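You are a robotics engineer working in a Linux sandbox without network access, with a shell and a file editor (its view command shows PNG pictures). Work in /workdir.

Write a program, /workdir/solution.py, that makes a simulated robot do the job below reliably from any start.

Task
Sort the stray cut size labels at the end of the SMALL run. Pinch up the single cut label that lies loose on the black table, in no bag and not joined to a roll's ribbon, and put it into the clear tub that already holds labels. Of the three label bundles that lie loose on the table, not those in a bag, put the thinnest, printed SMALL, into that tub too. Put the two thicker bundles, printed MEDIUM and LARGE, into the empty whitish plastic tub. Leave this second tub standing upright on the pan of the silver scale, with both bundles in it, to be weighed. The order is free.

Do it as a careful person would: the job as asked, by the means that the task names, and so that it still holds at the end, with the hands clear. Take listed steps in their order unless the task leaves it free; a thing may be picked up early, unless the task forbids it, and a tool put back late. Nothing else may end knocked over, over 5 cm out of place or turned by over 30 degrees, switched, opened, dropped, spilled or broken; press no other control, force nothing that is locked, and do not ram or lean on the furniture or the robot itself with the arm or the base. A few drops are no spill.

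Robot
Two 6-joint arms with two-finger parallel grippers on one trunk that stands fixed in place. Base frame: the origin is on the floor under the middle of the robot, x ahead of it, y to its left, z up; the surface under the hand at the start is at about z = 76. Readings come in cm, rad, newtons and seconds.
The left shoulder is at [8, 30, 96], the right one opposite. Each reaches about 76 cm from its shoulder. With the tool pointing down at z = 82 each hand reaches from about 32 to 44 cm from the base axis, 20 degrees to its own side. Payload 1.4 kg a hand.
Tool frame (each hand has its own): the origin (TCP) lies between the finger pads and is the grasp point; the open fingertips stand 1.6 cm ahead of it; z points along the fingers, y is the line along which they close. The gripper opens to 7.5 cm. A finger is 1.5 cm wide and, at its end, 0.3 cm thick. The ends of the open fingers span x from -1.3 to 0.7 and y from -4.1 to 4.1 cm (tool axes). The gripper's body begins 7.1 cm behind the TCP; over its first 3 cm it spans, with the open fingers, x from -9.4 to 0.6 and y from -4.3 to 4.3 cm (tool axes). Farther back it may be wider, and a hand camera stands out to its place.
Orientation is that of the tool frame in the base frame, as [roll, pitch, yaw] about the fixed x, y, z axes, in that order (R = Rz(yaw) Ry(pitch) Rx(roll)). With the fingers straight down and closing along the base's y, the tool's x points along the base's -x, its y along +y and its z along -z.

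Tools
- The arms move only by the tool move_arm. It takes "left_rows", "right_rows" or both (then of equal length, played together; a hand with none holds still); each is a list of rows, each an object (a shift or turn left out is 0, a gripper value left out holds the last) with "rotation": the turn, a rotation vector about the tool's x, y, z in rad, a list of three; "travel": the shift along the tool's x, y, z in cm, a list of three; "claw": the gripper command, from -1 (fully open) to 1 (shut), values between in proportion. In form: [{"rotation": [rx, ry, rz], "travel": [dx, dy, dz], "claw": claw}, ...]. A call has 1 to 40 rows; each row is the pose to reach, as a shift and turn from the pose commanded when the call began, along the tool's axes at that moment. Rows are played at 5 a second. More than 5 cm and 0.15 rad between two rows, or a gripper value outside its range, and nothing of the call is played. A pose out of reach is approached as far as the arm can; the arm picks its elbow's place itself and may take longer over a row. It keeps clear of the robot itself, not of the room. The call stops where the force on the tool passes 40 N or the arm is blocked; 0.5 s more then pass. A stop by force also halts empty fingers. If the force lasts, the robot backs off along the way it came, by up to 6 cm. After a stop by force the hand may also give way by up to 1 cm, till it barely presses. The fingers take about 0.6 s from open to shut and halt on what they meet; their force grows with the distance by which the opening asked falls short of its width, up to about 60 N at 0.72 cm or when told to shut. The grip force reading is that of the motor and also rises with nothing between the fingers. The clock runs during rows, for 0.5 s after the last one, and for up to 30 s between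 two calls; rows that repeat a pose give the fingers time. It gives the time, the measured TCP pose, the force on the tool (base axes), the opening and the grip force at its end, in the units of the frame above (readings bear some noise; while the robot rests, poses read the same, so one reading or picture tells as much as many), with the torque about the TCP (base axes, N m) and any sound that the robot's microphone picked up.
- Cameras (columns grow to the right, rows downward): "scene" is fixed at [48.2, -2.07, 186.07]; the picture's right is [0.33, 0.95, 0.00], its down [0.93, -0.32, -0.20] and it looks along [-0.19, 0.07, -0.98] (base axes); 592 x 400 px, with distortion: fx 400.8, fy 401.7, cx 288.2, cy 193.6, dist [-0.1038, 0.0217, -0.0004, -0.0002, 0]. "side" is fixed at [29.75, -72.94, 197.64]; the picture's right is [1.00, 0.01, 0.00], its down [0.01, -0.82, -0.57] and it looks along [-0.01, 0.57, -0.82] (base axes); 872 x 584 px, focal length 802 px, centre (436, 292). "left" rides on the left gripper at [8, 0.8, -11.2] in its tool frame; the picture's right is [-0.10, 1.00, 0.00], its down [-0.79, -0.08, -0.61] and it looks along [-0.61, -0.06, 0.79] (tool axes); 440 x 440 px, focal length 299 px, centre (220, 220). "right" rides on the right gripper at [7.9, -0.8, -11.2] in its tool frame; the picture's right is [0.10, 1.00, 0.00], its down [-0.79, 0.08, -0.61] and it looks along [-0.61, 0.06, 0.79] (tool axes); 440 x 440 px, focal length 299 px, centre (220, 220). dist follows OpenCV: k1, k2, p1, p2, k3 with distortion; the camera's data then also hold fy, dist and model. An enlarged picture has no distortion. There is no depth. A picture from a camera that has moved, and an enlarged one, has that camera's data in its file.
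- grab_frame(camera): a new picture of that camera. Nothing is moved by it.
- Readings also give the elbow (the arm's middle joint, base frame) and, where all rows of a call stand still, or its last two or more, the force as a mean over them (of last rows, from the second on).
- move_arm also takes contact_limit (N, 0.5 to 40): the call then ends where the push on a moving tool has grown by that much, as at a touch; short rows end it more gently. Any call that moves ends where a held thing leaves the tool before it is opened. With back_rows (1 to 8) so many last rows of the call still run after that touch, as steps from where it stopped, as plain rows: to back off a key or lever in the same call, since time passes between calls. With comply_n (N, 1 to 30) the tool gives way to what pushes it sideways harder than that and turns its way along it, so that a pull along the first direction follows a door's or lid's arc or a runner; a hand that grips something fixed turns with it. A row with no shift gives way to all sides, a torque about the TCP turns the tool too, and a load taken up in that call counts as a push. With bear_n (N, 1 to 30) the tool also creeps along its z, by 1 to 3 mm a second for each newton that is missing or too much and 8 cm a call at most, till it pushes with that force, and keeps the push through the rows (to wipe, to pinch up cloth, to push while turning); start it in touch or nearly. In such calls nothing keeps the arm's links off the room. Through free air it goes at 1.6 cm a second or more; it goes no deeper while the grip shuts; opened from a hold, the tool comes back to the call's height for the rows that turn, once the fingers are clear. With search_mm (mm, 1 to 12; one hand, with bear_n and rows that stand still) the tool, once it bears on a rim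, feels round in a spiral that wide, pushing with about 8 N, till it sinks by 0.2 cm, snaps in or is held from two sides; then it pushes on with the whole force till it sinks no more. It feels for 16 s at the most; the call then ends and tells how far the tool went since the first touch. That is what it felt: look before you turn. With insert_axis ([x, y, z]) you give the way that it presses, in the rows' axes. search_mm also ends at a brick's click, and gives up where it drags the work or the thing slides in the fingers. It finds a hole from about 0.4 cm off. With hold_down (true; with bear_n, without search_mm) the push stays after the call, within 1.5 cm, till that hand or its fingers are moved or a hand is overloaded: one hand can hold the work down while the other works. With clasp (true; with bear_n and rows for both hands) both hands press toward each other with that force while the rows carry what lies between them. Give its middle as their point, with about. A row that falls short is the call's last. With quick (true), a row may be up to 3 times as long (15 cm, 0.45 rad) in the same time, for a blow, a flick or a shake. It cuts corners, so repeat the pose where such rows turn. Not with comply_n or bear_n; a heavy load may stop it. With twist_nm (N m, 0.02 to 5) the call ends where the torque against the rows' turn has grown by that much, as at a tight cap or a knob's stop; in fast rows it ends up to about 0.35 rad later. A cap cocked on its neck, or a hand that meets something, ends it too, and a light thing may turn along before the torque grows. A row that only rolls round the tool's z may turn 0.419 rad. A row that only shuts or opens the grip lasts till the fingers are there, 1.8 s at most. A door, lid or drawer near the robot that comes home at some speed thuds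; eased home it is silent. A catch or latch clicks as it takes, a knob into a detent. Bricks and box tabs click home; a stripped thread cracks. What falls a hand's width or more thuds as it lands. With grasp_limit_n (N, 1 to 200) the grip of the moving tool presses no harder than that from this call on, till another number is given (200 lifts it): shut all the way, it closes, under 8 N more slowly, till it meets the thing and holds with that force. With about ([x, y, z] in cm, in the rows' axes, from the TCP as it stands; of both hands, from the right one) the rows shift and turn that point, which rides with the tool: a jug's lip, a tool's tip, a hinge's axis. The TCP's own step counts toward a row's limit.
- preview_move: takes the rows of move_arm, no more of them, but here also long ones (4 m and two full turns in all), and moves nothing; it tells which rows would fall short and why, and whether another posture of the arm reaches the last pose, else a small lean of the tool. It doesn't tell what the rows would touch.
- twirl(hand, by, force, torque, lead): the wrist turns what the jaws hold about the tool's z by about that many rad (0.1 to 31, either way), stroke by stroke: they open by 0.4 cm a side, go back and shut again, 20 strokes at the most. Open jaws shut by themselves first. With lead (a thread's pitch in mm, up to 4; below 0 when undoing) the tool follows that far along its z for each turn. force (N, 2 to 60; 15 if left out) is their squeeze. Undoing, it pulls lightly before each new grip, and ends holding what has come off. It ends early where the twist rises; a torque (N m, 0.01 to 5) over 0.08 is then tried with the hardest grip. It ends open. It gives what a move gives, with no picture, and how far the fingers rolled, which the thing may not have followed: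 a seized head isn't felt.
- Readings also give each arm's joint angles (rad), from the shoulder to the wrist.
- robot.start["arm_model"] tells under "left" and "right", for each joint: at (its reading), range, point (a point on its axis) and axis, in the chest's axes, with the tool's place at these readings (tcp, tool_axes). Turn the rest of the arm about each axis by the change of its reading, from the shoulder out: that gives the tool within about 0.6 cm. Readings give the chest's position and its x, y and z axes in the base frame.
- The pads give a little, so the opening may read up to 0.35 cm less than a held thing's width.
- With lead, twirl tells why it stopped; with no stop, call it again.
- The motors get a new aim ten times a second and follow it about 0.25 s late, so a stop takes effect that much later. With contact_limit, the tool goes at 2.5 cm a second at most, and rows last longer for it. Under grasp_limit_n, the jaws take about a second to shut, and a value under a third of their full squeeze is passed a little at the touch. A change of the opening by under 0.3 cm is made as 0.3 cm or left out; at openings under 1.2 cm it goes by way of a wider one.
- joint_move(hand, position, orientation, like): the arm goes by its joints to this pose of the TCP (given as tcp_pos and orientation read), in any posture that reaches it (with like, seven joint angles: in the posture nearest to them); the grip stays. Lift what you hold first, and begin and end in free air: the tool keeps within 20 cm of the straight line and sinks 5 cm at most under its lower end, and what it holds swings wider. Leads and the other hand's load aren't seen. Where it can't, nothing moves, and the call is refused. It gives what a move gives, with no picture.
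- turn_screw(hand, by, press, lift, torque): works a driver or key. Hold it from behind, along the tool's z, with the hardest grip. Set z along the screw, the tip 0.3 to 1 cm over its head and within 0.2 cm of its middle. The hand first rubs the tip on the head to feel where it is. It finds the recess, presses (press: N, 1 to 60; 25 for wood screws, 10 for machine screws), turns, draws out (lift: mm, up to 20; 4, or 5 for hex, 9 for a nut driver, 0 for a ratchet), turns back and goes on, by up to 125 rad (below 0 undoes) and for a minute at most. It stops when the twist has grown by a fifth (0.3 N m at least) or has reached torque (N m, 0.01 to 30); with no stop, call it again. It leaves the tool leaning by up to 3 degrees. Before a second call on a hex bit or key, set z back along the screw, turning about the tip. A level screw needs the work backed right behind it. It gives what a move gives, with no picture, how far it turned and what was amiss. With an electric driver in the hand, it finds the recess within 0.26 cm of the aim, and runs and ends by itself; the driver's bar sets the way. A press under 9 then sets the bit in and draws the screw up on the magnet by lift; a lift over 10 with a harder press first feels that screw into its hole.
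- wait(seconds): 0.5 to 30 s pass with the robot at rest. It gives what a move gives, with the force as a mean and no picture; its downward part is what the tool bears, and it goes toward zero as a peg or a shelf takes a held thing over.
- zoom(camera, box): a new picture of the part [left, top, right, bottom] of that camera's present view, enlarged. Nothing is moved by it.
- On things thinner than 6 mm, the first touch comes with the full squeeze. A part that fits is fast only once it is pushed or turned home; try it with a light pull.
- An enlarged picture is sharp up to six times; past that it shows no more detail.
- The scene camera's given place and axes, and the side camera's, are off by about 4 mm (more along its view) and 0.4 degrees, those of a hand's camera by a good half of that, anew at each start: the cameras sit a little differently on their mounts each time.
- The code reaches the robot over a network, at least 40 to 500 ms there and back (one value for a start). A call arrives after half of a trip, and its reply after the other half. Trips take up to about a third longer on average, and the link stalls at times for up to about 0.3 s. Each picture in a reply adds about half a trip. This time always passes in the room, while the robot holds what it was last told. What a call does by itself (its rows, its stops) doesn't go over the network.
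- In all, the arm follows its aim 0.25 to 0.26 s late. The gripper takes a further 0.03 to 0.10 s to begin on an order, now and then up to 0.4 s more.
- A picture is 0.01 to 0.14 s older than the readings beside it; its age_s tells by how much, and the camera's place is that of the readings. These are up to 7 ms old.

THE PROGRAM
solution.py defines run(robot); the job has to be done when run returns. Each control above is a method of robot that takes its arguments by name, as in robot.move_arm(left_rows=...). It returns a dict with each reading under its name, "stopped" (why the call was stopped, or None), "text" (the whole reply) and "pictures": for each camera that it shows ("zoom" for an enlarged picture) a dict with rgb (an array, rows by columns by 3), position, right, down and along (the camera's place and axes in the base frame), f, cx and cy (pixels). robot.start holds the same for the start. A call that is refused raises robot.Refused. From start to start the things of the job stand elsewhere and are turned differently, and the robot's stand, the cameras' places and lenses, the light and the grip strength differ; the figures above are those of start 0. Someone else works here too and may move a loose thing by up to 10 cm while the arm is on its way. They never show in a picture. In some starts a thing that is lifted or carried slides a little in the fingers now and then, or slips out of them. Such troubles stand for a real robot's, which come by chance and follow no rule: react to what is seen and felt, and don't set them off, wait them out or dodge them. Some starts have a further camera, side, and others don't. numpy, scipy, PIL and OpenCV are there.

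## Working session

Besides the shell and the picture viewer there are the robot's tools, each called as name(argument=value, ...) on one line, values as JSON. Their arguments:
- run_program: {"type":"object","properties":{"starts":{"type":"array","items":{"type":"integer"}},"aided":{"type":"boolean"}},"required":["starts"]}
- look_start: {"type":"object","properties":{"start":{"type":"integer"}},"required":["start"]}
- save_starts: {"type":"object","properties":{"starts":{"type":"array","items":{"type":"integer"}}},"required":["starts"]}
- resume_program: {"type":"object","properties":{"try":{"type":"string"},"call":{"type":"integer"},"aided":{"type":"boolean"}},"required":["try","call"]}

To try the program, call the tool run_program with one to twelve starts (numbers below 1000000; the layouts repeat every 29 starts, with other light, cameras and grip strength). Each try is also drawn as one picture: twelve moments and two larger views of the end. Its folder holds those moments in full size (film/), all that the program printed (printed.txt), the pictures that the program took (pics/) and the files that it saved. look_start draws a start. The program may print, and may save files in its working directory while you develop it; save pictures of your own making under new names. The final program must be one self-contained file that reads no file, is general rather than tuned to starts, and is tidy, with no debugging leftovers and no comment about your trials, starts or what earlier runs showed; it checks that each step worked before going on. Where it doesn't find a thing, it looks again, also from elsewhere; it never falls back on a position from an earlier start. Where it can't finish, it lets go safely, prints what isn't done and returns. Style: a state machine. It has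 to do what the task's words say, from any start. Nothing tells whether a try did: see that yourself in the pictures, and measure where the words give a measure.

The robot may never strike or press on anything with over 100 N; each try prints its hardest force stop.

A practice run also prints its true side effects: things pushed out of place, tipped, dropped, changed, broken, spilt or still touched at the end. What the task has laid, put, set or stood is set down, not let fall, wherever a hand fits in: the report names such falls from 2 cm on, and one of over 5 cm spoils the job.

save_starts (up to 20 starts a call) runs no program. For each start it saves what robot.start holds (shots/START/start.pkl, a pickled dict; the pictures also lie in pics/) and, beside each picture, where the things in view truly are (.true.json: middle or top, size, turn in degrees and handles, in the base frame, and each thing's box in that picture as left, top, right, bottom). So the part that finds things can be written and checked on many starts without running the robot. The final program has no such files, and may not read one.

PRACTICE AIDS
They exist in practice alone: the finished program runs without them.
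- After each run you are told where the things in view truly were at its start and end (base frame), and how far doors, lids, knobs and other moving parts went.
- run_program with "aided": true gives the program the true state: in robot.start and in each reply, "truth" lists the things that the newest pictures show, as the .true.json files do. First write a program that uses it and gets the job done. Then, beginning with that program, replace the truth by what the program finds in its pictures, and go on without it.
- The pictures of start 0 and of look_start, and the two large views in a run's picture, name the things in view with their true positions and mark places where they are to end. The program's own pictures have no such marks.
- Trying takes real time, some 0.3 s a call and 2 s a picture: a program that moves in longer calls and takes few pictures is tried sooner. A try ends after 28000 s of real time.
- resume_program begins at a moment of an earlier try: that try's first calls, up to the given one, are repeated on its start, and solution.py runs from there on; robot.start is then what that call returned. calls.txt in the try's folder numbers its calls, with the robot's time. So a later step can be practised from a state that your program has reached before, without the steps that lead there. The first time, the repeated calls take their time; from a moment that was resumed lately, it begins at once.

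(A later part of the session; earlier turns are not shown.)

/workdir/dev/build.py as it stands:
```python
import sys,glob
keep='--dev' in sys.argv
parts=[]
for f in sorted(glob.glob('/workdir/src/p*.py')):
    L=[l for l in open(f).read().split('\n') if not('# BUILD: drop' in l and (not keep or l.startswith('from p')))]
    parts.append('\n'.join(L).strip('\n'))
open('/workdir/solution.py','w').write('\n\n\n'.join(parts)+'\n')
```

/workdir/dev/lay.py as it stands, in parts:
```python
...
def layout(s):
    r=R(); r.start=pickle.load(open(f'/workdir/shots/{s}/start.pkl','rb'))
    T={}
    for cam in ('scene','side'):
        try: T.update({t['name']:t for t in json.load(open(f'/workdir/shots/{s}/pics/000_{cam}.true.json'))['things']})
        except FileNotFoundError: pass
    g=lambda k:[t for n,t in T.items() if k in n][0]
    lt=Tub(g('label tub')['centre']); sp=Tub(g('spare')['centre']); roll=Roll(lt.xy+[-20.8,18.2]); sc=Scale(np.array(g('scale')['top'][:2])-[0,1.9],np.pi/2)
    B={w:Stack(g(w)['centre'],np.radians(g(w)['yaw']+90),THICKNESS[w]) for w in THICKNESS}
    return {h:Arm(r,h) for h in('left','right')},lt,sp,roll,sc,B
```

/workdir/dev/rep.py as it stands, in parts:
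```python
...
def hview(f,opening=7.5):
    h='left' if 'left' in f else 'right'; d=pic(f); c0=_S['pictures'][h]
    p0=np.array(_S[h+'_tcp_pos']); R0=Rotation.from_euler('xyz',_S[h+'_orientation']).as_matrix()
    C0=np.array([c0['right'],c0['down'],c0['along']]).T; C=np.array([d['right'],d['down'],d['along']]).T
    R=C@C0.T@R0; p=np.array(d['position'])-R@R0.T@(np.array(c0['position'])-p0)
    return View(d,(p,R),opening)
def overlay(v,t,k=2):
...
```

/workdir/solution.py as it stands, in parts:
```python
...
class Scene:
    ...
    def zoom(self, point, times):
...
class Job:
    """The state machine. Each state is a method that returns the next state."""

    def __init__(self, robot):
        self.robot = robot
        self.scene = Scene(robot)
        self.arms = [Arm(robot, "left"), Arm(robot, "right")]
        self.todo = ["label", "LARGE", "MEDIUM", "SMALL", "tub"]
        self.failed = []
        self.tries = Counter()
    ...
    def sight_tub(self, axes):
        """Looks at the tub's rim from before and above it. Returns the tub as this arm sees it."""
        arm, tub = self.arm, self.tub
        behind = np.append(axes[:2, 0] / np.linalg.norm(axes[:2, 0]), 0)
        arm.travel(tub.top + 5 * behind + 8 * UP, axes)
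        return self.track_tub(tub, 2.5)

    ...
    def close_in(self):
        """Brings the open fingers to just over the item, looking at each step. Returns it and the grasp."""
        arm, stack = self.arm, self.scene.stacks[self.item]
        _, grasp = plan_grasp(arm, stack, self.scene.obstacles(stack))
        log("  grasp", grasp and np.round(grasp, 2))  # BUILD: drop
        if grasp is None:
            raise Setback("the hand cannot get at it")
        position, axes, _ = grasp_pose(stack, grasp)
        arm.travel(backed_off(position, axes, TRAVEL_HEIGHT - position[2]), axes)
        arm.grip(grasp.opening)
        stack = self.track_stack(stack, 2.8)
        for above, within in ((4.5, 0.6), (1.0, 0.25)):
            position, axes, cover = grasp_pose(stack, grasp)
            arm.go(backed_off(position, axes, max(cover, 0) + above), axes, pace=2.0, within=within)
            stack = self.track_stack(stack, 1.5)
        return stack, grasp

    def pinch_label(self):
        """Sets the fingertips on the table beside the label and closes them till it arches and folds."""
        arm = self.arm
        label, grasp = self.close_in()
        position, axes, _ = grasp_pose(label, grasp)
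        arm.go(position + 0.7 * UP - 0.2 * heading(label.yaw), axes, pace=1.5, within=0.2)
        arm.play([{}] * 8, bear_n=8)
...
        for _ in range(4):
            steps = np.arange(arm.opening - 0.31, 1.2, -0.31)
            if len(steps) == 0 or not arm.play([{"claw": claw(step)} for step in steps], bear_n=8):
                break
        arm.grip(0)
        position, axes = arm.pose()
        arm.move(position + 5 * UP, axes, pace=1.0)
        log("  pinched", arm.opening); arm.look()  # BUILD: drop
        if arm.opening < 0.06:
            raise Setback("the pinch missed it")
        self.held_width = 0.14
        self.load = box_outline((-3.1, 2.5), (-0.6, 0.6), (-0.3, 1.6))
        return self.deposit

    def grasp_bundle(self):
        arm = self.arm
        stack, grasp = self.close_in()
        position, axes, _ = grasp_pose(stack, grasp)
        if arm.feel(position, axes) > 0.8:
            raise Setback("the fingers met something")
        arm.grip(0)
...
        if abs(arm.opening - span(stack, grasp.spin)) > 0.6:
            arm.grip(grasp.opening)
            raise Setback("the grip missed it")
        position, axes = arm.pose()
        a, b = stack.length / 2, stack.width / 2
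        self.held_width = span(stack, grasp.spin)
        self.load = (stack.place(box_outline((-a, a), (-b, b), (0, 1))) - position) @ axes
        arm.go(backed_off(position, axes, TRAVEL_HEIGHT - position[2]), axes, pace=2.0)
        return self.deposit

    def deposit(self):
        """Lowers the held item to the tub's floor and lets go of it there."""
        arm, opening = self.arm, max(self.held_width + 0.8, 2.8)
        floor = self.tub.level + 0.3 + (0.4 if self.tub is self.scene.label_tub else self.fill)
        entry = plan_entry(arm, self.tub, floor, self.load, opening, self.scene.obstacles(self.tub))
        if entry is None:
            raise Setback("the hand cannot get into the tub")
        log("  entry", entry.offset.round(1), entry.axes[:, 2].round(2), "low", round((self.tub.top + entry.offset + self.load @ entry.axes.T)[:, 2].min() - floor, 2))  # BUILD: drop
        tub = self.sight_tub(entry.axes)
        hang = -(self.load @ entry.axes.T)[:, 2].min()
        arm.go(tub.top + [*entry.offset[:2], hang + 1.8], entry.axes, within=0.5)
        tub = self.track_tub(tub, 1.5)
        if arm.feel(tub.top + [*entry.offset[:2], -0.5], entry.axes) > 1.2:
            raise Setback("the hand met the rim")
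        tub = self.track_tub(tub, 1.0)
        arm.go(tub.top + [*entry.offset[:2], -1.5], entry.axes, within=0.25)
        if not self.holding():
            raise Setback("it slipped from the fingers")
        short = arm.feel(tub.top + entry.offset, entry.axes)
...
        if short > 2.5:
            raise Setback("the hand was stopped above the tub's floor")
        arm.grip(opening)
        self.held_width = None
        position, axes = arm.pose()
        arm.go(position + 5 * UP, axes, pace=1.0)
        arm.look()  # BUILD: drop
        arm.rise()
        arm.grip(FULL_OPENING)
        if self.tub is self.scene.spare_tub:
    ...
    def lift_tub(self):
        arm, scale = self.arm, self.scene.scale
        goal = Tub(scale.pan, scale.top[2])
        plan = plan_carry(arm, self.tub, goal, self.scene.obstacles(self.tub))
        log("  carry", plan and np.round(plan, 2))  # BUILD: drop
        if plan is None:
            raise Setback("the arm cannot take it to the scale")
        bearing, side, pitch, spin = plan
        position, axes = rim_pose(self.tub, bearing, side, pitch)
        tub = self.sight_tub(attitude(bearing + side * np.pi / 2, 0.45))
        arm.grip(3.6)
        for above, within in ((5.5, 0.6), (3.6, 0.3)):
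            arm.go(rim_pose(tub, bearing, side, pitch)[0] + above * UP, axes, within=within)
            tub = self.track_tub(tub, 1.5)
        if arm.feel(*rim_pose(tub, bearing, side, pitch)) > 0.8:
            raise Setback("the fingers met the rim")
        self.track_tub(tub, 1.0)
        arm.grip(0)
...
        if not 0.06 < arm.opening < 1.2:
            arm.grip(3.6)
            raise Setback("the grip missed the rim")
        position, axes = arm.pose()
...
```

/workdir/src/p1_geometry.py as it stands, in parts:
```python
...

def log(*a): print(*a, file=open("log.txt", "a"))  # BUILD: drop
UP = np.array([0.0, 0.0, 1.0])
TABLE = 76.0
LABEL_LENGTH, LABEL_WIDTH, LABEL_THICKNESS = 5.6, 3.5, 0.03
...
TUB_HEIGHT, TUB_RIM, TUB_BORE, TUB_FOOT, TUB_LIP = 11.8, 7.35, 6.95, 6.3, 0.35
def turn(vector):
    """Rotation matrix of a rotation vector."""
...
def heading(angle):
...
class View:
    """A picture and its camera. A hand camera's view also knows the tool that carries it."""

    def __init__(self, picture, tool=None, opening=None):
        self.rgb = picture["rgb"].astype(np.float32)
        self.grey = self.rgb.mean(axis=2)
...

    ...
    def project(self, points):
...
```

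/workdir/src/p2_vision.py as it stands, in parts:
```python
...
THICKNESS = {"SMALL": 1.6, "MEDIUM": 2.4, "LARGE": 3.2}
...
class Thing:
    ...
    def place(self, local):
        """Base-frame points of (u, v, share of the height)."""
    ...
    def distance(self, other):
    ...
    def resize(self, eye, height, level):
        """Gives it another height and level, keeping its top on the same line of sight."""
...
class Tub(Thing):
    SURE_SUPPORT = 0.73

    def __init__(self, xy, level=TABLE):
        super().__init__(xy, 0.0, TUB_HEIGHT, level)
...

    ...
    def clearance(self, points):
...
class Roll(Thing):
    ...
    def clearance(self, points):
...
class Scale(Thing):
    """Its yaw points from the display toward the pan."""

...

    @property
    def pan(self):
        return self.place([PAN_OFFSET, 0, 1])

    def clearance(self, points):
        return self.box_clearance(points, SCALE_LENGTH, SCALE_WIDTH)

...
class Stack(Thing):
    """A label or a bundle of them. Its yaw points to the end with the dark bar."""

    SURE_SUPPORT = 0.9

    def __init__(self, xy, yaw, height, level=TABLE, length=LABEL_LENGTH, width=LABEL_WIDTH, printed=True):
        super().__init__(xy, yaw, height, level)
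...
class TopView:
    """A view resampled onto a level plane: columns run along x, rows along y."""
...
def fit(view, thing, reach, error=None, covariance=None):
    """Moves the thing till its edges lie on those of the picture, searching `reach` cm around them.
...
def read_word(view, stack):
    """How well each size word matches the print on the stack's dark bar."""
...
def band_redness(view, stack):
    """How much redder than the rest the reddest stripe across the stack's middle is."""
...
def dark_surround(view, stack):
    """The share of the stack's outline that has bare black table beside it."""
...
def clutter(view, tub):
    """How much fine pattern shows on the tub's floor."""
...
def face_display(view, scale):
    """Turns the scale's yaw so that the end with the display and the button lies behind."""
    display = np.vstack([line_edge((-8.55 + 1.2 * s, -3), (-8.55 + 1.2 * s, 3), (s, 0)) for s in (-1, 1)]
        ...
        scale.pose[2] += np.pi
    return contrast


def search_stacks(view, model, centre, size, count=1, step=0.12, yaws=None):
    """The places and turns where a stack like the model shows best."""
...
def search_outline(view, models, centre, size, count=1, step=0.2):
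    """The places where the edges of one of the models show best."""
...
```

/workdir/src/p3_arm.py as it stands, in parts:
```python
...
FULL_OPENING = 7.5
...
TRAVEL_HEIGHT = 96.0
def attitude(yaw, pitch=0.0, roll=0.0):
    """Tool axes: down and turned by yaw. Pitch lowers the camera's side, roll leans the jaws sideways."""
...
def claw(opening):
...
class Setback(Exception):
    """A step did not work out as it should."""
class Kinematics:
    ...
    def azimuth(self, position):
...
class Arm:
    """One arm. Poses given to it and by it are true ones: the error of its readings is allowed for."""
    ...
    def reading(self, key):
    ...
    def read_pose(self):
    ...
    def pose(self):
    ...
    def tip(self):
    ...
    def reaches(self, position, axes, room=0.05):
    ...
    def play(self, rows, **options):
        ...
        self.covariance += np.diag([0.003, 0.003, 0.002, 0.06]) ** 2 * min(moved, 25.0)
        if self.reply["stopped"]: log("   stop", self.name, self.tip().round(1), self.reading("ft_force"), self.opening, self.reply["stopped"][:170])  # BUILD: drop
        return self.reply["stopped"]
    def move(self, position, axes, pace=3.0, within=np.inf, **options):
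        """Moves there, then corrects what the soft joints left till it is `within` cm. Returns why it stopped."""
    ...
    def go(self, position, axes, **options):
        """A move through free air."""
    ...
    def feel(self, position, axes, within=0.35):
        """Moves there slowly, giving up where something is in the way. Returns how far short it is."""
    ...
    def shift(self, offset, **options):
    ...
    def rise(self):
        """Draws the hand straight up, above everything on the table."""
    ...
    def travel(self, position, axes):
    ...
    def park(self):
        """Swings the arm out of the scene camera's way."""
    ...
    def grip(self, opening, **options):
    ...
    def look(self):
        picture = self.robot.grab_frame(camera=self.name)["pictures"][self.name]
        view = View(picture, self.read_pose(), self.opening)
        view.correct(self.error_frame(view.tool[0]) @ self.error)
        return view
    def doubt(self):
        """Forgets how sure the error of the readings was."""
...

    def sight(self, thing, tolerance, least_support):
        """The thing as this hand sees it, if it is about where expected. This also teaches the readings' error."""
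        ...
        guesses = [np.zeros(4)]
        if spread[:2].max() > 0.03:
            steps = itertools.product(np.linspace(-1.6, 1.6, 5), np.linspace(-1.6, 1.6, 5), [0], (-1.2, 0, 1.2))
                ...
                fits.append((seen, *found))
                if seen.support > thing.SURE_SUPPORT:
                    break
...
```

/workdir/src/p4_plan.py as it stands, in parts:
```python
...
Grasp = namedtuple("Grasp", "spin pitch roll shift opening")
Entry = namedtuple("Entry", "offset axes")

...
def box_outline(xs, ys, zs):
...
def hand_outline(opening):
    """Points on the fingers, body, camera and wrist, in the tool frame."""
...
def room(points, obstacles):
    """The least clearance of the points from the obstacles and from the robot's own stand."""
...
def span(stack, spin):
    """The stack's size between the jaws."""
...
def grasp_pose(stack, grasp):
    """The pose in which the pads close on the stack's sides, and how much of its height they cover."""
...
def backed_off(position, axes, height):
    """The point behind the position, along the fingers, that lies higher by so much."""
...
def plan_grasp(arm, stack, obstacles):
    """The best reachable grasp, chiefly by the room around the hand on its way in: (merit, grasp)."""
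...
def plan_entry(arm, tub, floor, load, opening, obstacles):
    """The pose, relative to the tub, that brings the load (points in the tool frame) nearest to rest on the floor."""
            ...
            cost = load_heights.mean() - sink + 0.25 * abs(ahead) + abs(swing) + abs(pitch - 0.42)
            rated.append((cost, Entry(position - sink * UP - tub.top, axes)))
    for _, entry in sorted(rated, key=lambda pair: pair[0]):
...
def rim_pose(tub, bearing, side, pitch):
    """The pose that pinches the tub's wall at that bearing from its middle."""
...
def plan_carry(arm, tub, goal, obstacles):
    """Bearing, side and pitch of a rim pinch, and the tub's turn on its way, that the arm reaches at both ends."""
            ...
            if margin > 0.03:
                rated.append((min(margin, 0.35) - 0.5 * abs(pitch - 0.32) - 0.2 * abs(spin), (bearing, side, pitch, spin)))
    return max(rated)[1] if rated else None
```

```bash
cd /workdir; python3 - <<'E'
s=open('src/p3_arm.py').read()
s=s.replace("seen.support > thing.SURE_SUPPORT","seen.support > 0.88").replace("spread[:2].max() > 0.03","spread[:2].max() > 0.05")
open('src/p3_arm.py','w').write(s)
s=open('src/p2_vision.py').read()
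s=s.replace('''    SURE_SUPPORT = 0.73

''','').replace('''    SURE_SUPPORT = 0.9

''','')
s=s.replace('''    """Turns the scale's yaw so that the end with the display and the button lies behind."""''','''    """Turns the scale so that the end with the display and the button lies behind. Returns their contrast."""''')
s=s.replace("    return contrast\n","    return max(contrast)\n")
open('src/p2_vision.py','w').write(s)
s=open('src/p1_geometry.py').read()
s=s.replace('''    def __init__(self, picture, tool=None, opening=None):
''','''    def __init__(self, picture, camera=None, tool=None, opening=None):
        self.camera = camera
''')
s=s.replace('''def log(*a): print(*a, file=open("log.txt", "a"))  # BUILD: drop
''','''def log(*a): print(*a, file=open("log.txt", "a"))  # BUILD: drop
def truth(reply, keys=("single", "bundle", "tub")): return " ".join(t["name"].replace("bundle of ", "")[:9] + str(t["centre"]).replace(" ", "") + str(t.get("tilt") or "") for t in reply.get("truth", []) if any(k in t["name"] for k in keys))  # BUILD: drop
''')
open('src/p1_geometry.py','w').write(s)
s=open('src/p3_arm.py').read()
s=s.replace('''        picture = self.robot.grab_frame(camera=self.name)["pictures"][self.name]
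        view = View(picture, self.read_pose(), self.opening)
''','''        reply = self.robot.grab_frame(camera=self.name)
        if truth(reply): log("     T", truth(reply))  # BUILD: drop
        view = View(reply["pictures"][self.name], self.name, self.read_pose(), self.opening)
''')
open('src/p3_arm.py','w').write(s)
s=open('dev/rep.py').read()
s=s.replace("View(d,(p,R),opening)","View(d,h,(p,R),opening)")
open('dev/rep.py','w').write(s)

s=open('src/p4_plan.py').read()
s=s.replace('''Entry = namedtuple("Entry", "offset axes")''','''Entry = namedtuple("Entry", "offset axes height")
Carry = namedtuple("Carry", "bearing side pitch spin")''')
s=s.replace('''Entry(position - sink * UP - tub.top, axes)''','''Entry(position - sink * UP - tub.top, axes, load_heights.mean() - sink - floor)''')
s=s.replace('''(bearing, side, pitch, spin)))''','''Carry(bearing, side, pitch, spin)))''')
open('src/p4_plan.py','w').write(s)
E
cat > src/p5_scene.py <<'E'
from p4_plan import *  # BUILD: drop


class Scene:
    """Where the things stand, as far as the cameras have shown them."""

    CENTRE, SIZE = (47.0, 0.0), (70.0, 110.0)

    def __init__(self, robot):
        self.robot = robot
        self.view = None
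        self.things = {}
        self.seen = set()

    def __getitem__(self, name):
        return self.things[name]

    def note(self, name, thing):
        self.things[name] = thing
        self.seen.add(name)

    def obstacles(self, *besides):
        return [thing for name, thing in self.things.items() if name not in besides and name != "label"]

    def grab(self, camera):
        reply = self.robot.grab_frame(camera=camera)
        if truth(reply): log("     T", truth(reply))  # BUILD: drop
        return View(reply["pictures"][camera], camera)

    def closer(self, view, point, times):
        """An enlarged picture around the point. A hand's view is close enough as it is."""
        if view.tool is not None:
            return view
        size = np.array(view.grey.shape[::-1])
        corner = np.clip(view.project(point) - size / times / 2, 0, size - size / times)
        box = [int(value) for value in (*corner, *(corner + size / times))]
        return View(self.robot.zoom(camera=view.camera, box=box)["pictures"]["zoom"])

    def survey(self, wanted):
        """Looks over the table with the scene camera."""
        self.view, self.seen = self.grab("scene"), set()
        self.things = {name: thing for name, thing in self.things.items() if not isinstance(thing, Stack)}
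        self.scan(self.view, wanted)

    def scan(self, view, wanted):
        """Looks in this view for whatever has not been seen since the survey began."""
        if "scale" not in self.seen:
            self.find_scale(view)
        if not {"label tub", "spare tub"} <= self.seen:
            self.find_tubs(view)
        if "roll" not in self.seen:
            roll = search_outline(view, [Roll(self.CENTRE)], self.CENTRE, self.SIZE)[0]
            if roll.match > 0.6:
                self.note("roll", roll)
        self.find_stacks(view, set(wanted) & {"label", *THICKNESS})

    def unmoved(self, view, name):
        if name not in self.things:
            return False
        thing = copy.deepcopy(self[name])
        fit(view, thing, 0.5)
        return thing.support > 0.5 and thing.distance(self[name]) < 0.3

    def find_scale(self, view):
        if self.unmoved(view, "scale"):
            return self.seen.add("scale")
        models = [Scale(self.CENTRE, yaw) for yaw in np.radians(np.arange(0, 180, 3))]
        for scale in search_outline(view, models, self.CENTRE, self.SIZE, 3, 0.35):
            close = self.closer(view, scale.top, 2.5)
            fit(close, scale, 1.0)
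            contrast = face_display(close, scale)
            log("  scale", scale.pan.round(1), round(scale.match, 2), round(scale.support, 2), np.round(contrast))  # BUILD: drop
            if scale.support > 0.45 and contrast > 25:
                return self.note("scale", scale)

    def off_pan(self, tub):
        return np.linalg.norm(tub.xy - self["scale"].pan[:2]) if "scale" in self.things else np.inf

    def find_tubs(self, view):
        names = ["label tub", "spare tub"]
        self.seen.update(name for name in names if self.unmoved(view, name))
        for tub in search_outline(view, [Tub(self.CENTRE)], self.CENTRE, self.SIZE, 4):
            missing = [name for name in names if name not in self.seen]
            if not missing or any(tub.distance(self[name]) < 8 for name in names if name in self.seen):
                continue
            if self.off_pan(tub) < 7:
                tub.resize(view.position, TUB_HEIGHT, self["scale"].top[2])
            close = self.closer(view, tub.top, 3.5)
            fit(close, tub, 1.0)
            log("  tub", tub.top.round(1), round(tub.match, 2), round(tub.support, 2), round(clutter(close, tub), 1))  # BUILD: drop
            if set(names) <= set(self.things):
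                name = min(names, key=lambda name: tub.distance(self[name]))
            else:
                name = "label tub" if clutter(close, tub) > 2.0 else "spare tub"
            if tub.support > 0.6 and name in missing:
                self.note(name, tub)

    def find_stacks(self, view, wanted):
        for guess in search_stacks(view, Stack(self.CENTRE, 0, 1.5), (40, 0), (50, 104), 10, 0.25):
            if guess.match < (0.75 if wanted <= self.seen else 0.5) or dark_surround(view, guess) < 0.3:
                continue
            if any(self[name].clearance(guess.top[None])[0] < 0 for name in self.seen):
                continue
            close = self.closer(view, guess.top, 5)
            stack = search_stacks(close, guess, guess.xy, 11)[0]
            fit(close, stack, 0.6)
            words = read_word(close, stack)
            word = max(words, key=words.get)
            name = word if band_redness(close, stack) > 0.08 else "label"
            stack.resize(close.position, THICKNESS.get(name, LABEL_THICKNESS), TABLE)
            fit(close, stack, 0.6)
            dark = dark_surround(close, stack)
            if stack.support > 0.5 and words[word] > 0.45: log("  stack", name, stack.xy.round(1), "m %.2f %.2f s %.2f" % (guess.match, stack.match, stack.support), word, np.round(list(words.values()), 2), "red %.2f dark %.2f" % (band_redness(close, stack), dark))  # BUILD: drop
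            loose = dark > 0.7 and stack.support > 0.75 if name == "label" else dark > 0.4 and stack.support > 0.55
            if words[word] > 0.55 and loose and name not in self.seen:
                self.note(name, stack)

    def free_spots(self, near):
        """Places on the bare table, no nearer to its edge than `near`: roomy and close ones first."""
        top = TopView(self.view, self.CENTRE, self.SIZE, TABLE, 0.5)
        grey = ndimage.median_filter(top.grey, 3)
        bare = (grey < 1.5 * np.percentile(grey, 30) + 15) & (top.seen > 0)
        space = ndimage.distance_transform_edt(bare) * top.step
        merit = np.minimum(space, 11) - 0.1 * np.linalg.norm(top.xy - near, axis=2)
        usable = (space > 5) & (top.xy[..., 0] > near[0] - 1) & (np.abs(top.xy[..., 1]) < 48)
        usable[::2] = usable[:, ::2] = False
        return top.xy[usable][np.argsort(-merit[usable])]
E
cat > src/p6_job.py <<'E'
from p5_scene import *  # BUILD: drop
import time  # BUILD: drop

Load = namedtuple("Load", "width outline position axes")

HOME = {"label": "label tub", "SMALL": "label tub", "MEDIUM": "spare tub", "LARGE": "spare tub", "spare tub": "scale"}
ATTEMPTS = 6


class Job:
    """The state machine. Each state is a method that returns the next state."""

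    def __init__(self, robot):
        self.robot = robot
        self.scene = Scene(robot)
        self.arms = [Arm(robot, "left"), Arm(robot, "right")]
        self.arm = self.arms[0]
        self.todo = set(HOME)
        self.setbacks = Counter()
        self.relaid = set()
        self.item = self.load = None

    def run(self):
        state = self.survey
        while state:
            log(state.__name__, self.item, max(arm.reply["clock"] for arm in self.arms), round(time.process_time()))  # BUILD: drop
            try:
                state = state()
            except (Setback, self.robot.Refused) as setback:
                print(f"{self.item or 'start'}: {setback}")
                log("SETBACK", self.item, setback)  # BUILD: drop
                self.setbacks[self.item] += 1
                state = self.recover if self.setbacks[self.item] < 2 * ATTEMPTS else self.finish

    def arm_for(self, item):
        """The arm on the side of the tub that the item goes into."""
        tub = self.scene[item if item == "spare tub" else HOME[item]]
        return min(self.arms, key=lambda arm: np.linalg.norm(arm.kinematics.points[0] - tub.top))

    def holding(self):
        return self.load is not None and self.arm.opening > 0.4 * self.load.width

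    def sight(self, thing, tolerance, least_support):
        seen = self.arm.sight(thing, tolerance, least_support)
        if seen is None:
            raise Setback(f"the {'tub' if isinstance(thing, Tub) else 'item'} is not where it was")
        return seen

    def sight_tub(self, tub, axes):
        """Looks at the tub's rim from before and above it. Returns the tub as this arm sees it."""
        behind = np.append(axes[:2, 0] / np.linalg.norm(axes[:2, 0]), 0)
        self.arm.travel(tub.top + 5 * behind + 8.5 * UP, axes)
        return self.sight(tub, 2.5, 0.55)

    def survey(self):
        """Takes stock of the table and of what is still to do."""
        for arm in self.arms:
            arm.park()
        self.scene.survey(self.todo)
        self.todo.update(self.scene.seen & set(HOME))
        if "spare tub" in self.scene.seen and self.scene.off_pan(self.scene["spare tub"]) < 1.3:
            self.todo.discard("spare tub")
        return self.choose

    def merit(self, item):
        """How good a moment it is to deal with the item."""
        if item == "label":
            return 100.0
        if item == "spare tub":
            waiting = [name for name in self.todo & {"MEDIUM", "LARGE"} if self.setbacks[name] < ATTEMPTS]
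            return -100.0 if waiting else 50.0
        if not {item, HOME[item]} <= self.scene.seen:
            return -50.0
        merit, _ = plan_grasp(self.arm_for(item), self.scene[item], self.scene.obstacles(item))
        return max(merit, -20.0) - 0.5 * self.setbacks[item]

    def choose(self):
        items = sorted(item for item in self.todo if self.setbacks[item] < ATTEMPTS)
        if not items:
            return self.finish
        self.item = max(items, key=self.merit)
        if not {self.item, HOME[self.item]} <= self.scene.seen:
            return self.search
        return self.prepare

    def search(self):
        """Looks for what the survey missed: with the side camera, then with the hands from several places."""
        needed = {self.item, HOME[self.item]}
        if "side" in self.robot.start["pictures"]:
            self.scene.scan(self.scene.grab("side"), needed)
        for (arm, side), x, y in itertools.product(zip(self.arms, (1, -1)), (32, 46), (32, 10)):
            if needed <= self.scene.seen:
                break
            if y * side * self.arm.pose()[0][1] < 0:
                self.arm.park()
            self.arm = arm
            position = np.array([x, y * side, TRAVEL_HEIGHT + 2])
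            arm.travel(position, attitude(arm.kinematics.azimuth(position), 0.1))
            self.scene.scan(arm.look(), needed)
        if not needed <= self.scene.seen:
            raise Setback(f"the {' and the '.join(needed - self.scene.seen)} cannot be found")
        return self.prepare

    def prepare(self):
        """Picks the arm and, if the error of its readings is in doubt, measures it on the tub's rim."""
        self.arm = self.arm_for(self.item)
        for arm in self.arms:
            if arm is not self.arm:
                arm.park()
        if self.item == "spare tub":
            return self.lift_tub
        if self.arm.in_doubt:
            tub = self.scene[HOME[self.item]]
            self.sight_tub(tub, attitude(self.arm.kinematics.azimuth(tub.top), 0.45))
        return self.pinch_label if self.item == "label" else self.grasp_bundle

    def close_in(self):
        """Brings the open fingers to just over the item, looking at each step. Returns it and the grasp."""
        arm, stack = self.arm, self.scene[self.item]
        merit, grasp = plan_grasp(arm, stack, self.scene.obstacles(self.item))
        log("  grasp", round(merit, 2), grasp and np.round(grasp, 2))  # BUILD: drop
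        if grasp is None:
            raise Setback("the hand cannot get at it")
        position, axes, _ = grasp_pose(stack, grasp)
        arm.travel(backed_off(position, axes, TRAVEL_HEIGHT - position[2]), axes)
        arm.grip(grasp.opening)
        stack = self.sight(stack, 2.8, 0.6)
        for above, within in ((4.5, 0.6), (1.0, 0.25)):
            position, axes, cover = grasp_pose(stack, grasp)
            arm.go(backed_off(position, axes, max(cover, 0) + above), axes, pace=2.0, within=within)
            stack = self.sight(stack, 1.2, 0.6)
        return stack, grasp

    def pinch_label(self):
        """Sets the fingertips on the table beside the label and closes them till it arches and folds."""
        arm = self.arm
        label, grasp = self.close_in()
        position, axes, _ = grasp_pose(label, grasp)
        arm.go(position + 0.7 * UP - 0.2 * heading(label.yaw), axes, pace=1.5, within=0.2)
        arm.play([{}] * 8, bear_n=8)
        log("  bear", arm.tip().round(2), arm.reading("ft_force"))  # BUILD: drop
        for _ in range(4):
            steps = np.arange(arm.opening - 0.31, 1.2, -0.31)
            if len(steps) == 0 or not arm.play([{"claw": claw(step)} for step in steps], bear_n=8):
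                break
        arm.grip(0)
        position, axes = arm.pose()
        arm.move(position + 4 * UP, axes, pace=1.0)
        log("  pinched", arm.opening, arm.tip().round(1)); arm.look()  # BUILD: drop
        if arm.opening < 0.06:
            raise Setback("the pinch missed it")
        self.load = Load(0.14, box_outline((-3.1, 2.5), (-0.6, 0.6), (-0.3, 1.6)), position, axes)
        return self.deposit

    def grasp_bundle(self):
        arm = self.arm
        stack, grasp = self.close_in()
        position, axes, _ = grasp_pose(stack, grasp)
        if arm.feel(position, axes) > 0.8:
            raise Setback("the fingers met something")
        arm.grip(0)
        log("  gripped", arm.opening, arm.tip().round(2)); arm.look()  # BUILD: drop
        if abs(arm.opening - span(stack, grasp.spin)) > 0.6:
            arm.grip(grasp.opening)
            raise Setback("the grip missed it")
        position, axes = arm.pose()
        a, b = stack.length / 2, stack.width / 2
        outline = (stack.place(box_outline((-a, a), (-b, b), (0, 1))) - position) @ axes
        self.load = Load(span(stack, grasp.spin), outline, position, axes)
        arm.go(backed_off(position, axes, TRAVEL_HEIGHT - position[2]), axes, pace=2.0)
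        return self.deposit

    def deposit(self):
        """Lowers the held item to the tub's floor, or onto what lies there, and lets go of it."""
        arm, load, home = self.arm, self.load, HOME[self.item]
        tub, opening = self.scene[home], max(load.width + 0.8, 4.2)
        fill = sum(THICKNESS[name] for name in THICKNESS if HOME[name] == home and name not in self.todo)
        floor = tub.level + fill + (0.7 if home == "label tub" else 0.3)
        entry = plan_entry(arm, tub, floor, load.outline, opening, self.scene.obstacles(self.item, home))
        if entry is None:
            raise Setback("the hand cannot get into the tub")
        fall = entry.height - THICKNESS.get(self.item, 1.6) / 2
        log("  entry", entry.offset.round(1), entry.axes[:, 2].round(2), "fall", round(fall, 2))  # BUILD: drop
        if fall > 1.9 and self.item not in self.relaid:
            self.relaid.add(self.item)
            return self.put_down
        tub = self.sight_tub(tub, entry.axes)
        hang = -(load.outline @ entry.axes.T)[:, 2].min()
        arm.go(tub.top + [*entry.offset[:2], hang + 2.0], entry.axes, within=0.5)
        tub = self.sight(tub, 1.5, 0.5)
        if arm.feel(tub.top + [*entry.offset[:2], -0.5], entry.axes, 0.6) > 1.2:
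            raise Setback("the hand met the rim")
        tub = self.sight(tub, 1.0, 0.45)
        arm.go(tub.top + [*entry.offset[:2], -2.0], entry.axes, within=0.25)
        if not self.holding():
            raise Setback("it slipped from the fingers")
        short = arm.feel(tub.top + entry.offset, entry.axes, 0.45)
        log("  down", round(short, 2), arm.tip().round(2), arm.reading("ft_force"), arm.opening); arm.look()  # BUILD: drop
        if short > 2.5:
            raise Setback("the hand was stopped above the tub's floor")
        arm.grip(opening)
        arm.shift(4.5 * UP, pace=1.0, within=1.0)
        arm.grip(0)
        log("  empty?", arm.opening); arm.look()  # BUILD: drop
        if self.holding():
            raise Setback("it is still between the fingers")
        self.load = None
        self.todo.remove(self.item)
        return self.survey

    def put_down(self):
        """Lays the held item on a roomy spot of the table, where it can be grasped afresh."""
        arm, load = self.arm, self.load
        points = np.vstack([hand_outline(FULL_OPENING), load.outline])
        for spot in self.scene.free_spots(load.position[:2]):
            position = np.append(spot, load.position[2])
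            axes = turn((arm.kinematics.azimuth(position) - arm.kinematics.azimuth(load.position)) * UP) @ load.axes
            if room(position + points @ axes.T, self.scene.obstacles(self.item)) > 1.5 and all(
                    arm.reaches(position + height * UP, axes, 0.15) for height in (0, 8)):
                break
        else:
            position, axes = load.position, load.axes
        log("  spot", position.round(1))  # BUILD: drop
        arm.travel(backed_off(position, axes, TRAVEL_HEIGHT - position[2]), axes)
        arm.go(backed_off(position, axes, 2.5), axes, pace=2.0, within=0.8)
        arm.feel(position, axes, 0.5)
        arm.grip(max(load.width + 1.5, 4.2))
        self.load = None
        arm.go(backed_off(position, axes, 7), axes, pace=2.0)
        return self.survey

    def lift_tub(self):
        """Pinches the spare tub's wall at the rim and lifts it a little higher than the pan."""
        arm, scale, tub = self.arm, self.scene["scale"], self.scene["spare tub"]
        goal = Tub(scale.pan, scale.top[2])
        carry = plan_carry(arm, tub, goal, self.scene.obstacles("spare tub"))
        log("  carry", carry and np.round(carry, 2))  # BUILD: drop
        if carry is None:
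            raise Setback("the arm cannot take it to the scale")
        seen = self.sight_tub(tub, attitude(carry.bearing + carry.side * np.pi / 2, 0.45))
        arm.grip(3.6)
        for above, within in ((5.5, 0.6), (3.8, 0.3)):
            position, axes = rim_pose(seen, *carry[:3])
            arm.go(position + above * UP, axes, within=within)
            seen = self.sight(seen, 1.5, 0.45)
        if arm.feel(*rim_pose(seen, *carry[:3])) > 0.8:
            raise Setback("the fingers met the rim")
        arm.grip(0)
        log("  rim gripped", arm.opening, arm.tip().round(2))  # BUILD: drop
        if not 0.1 < arm.opening < 1.2:
            arm.grip(3.6)
            raise Setback("the grip missed the rim")
        position, axes = arm.pose()
        spun = turn(carry.spin * UP)
        self.load = Load(0.3, None, goal.top + (seen.top - tub.top) + spun @ (position - seen.top), spun @ axes)
        arm.go(position + (goal.level - tub.level + 2.4) * UP, axes, pace=1.0, within=0.6)
        arm.look()  # BUILD: drop
        return self.stand_tub

    def stand_tub(self):
        arm, position, axes = self.arm, self.load.position, self.load.axes
        arm.go(position + 2.4 * UP, axes, pace=1.2, within=0.6)
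        arm.go(position + 1.5 * UP, axes, pace=1.0, within=0.3)
        arm.look()  # BUILD: drop
        if not self.holding():
            raise Setback("it slipped from the fingers")
        short = arm.feel(position - 0.2 * UP, axes, 0.6)
        log("  set", round(short, 2), arm.reading("ft_force"))  # BUILD: drop
        arm.grip(3.0)
        self.load = None
        arm.shift(4 * UP, pace=1.2)
        arm.look()  # BUILD: drop
        return self.survey

    def recover(self):
        """After a setback: goes on with what is still in the hand, or else starts afresh."""
        arm = self.arm
        if self.holding() and self.item != "spare tub":
            arm.park()
            self.scene.survey({HOME[self.item]})
            return self.deposit if self.setbacks[self.item] < ATTEMPTS else self.put_down
        if self.holding():
            arm.play([{}] * 15, bear_n=3)
        self.load = None
        if arm.opening < 3.0:
            arm.grip(3.6)
        arm.rise()
        arm.doubt()
        return self.survey

    def finish(self):
        for item in sorted(self.todo):
            print(f"Not done: the {item} is not at the {HOME[item]}.")
        if not self.todo:
            print("Done.")


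def run(robot):
    Job(robot).run()
E
python3 - <<'E'
s=open('/workdir/src/p3_arm.py').read()
s=s.replace('''    def sight(self''','''    @property
    def in_doubt(self):
        return self.covariance[0, 0] > 0.05 ** 2

    def sight(self''').replace("if spread[:2].max() > 0.05:","if self.in_doubt:")
open('/workdir/src/p3_arm.py','w').write(s)
E
python3 dev/build.py --dev; cat > dev/t_scene.py <<'E'
import sys,time,pickle; sys.path.insert(0,'/workdir/dev')
from rep import *
from lay import layout
import solution; solution.log=lambda *a:None
class Fake:
    def __init__(s,st): s.start=st
    def grab_frame(s,camera): return {'pictures':{camera:s.start['pictures'][camera]}}
s=0; st=pickle.load(open(f'/workdir/shots/{s}/start.pkl','rb'))
sc=Scene(Fake(st)); sc.closer=lambda v,p,t:v
sc.survey(HOME); print(sc.seen); print(sc.free_spots(np.array([30,20.]))[:5])
E
python3 dev/t_scene.py
```

```text
{'scale', 'label tub', 'spare tub', 'roll'}
[[66.5 42.5]
 [66.5 43.5]
 [67.5 42.5]
 [66.5 44.5]
 [67.5 43.5]]
```

```bash
cd /workdir; python3 - <<'E'
s=open('src/p5_scene.py').read()
s=s.replace("np.minimum(space, 11) - 0.1 *","np.minimum(space, 9) - 0.15 *")
open('src/p5_scene.py','w').write(s)
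s=open('src/p6_job.py').read()
s=s.replace("ATTEMPTS = 6\n","ATTEMPTS, SETBACKS = 6, 30\n")
s=s.replace("        self.setbacks = Counter()\n","        self.attempts = Counter()\n")
s=s.replace('''        state = self.survey
        while state:''','''        state, setbacks = self.survey, 0
        while state:''')
s=s.replace('''                self.setbacks[self.item] += 1
                state = self.recover if self.setbacks[self.item] < 2 * ATTEMPTS else self.finish''','''                setbacks += 1
                state = self.recover if setbacks < SETBACKS else self.finish''')
s=s.replace("self.setbacks[","self.attempts[")
s=s.replace('''        self.item = max(items, key=self.merit)
''','''        self.item = max(items, key=self.merit)
        self.attempts[self.item] += 1
''')
s=s.replace('''            arm.park()
            self.scene.survey({HOME''','''            self.attempts[self.item] += 1
            arm.park()
            self.scene.survey({HOME''')
s=s.replace("self.deposit if self.attempts[self.item] < ATTEMPTS else","self.deposit if self.attempts[self.item] <= ATTEMPTS else")
open('src/p6_job.py','w').write(s)
E
python3 dev/build.py --dev; python3 -c "import solution"
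```

```text
(no output)
```

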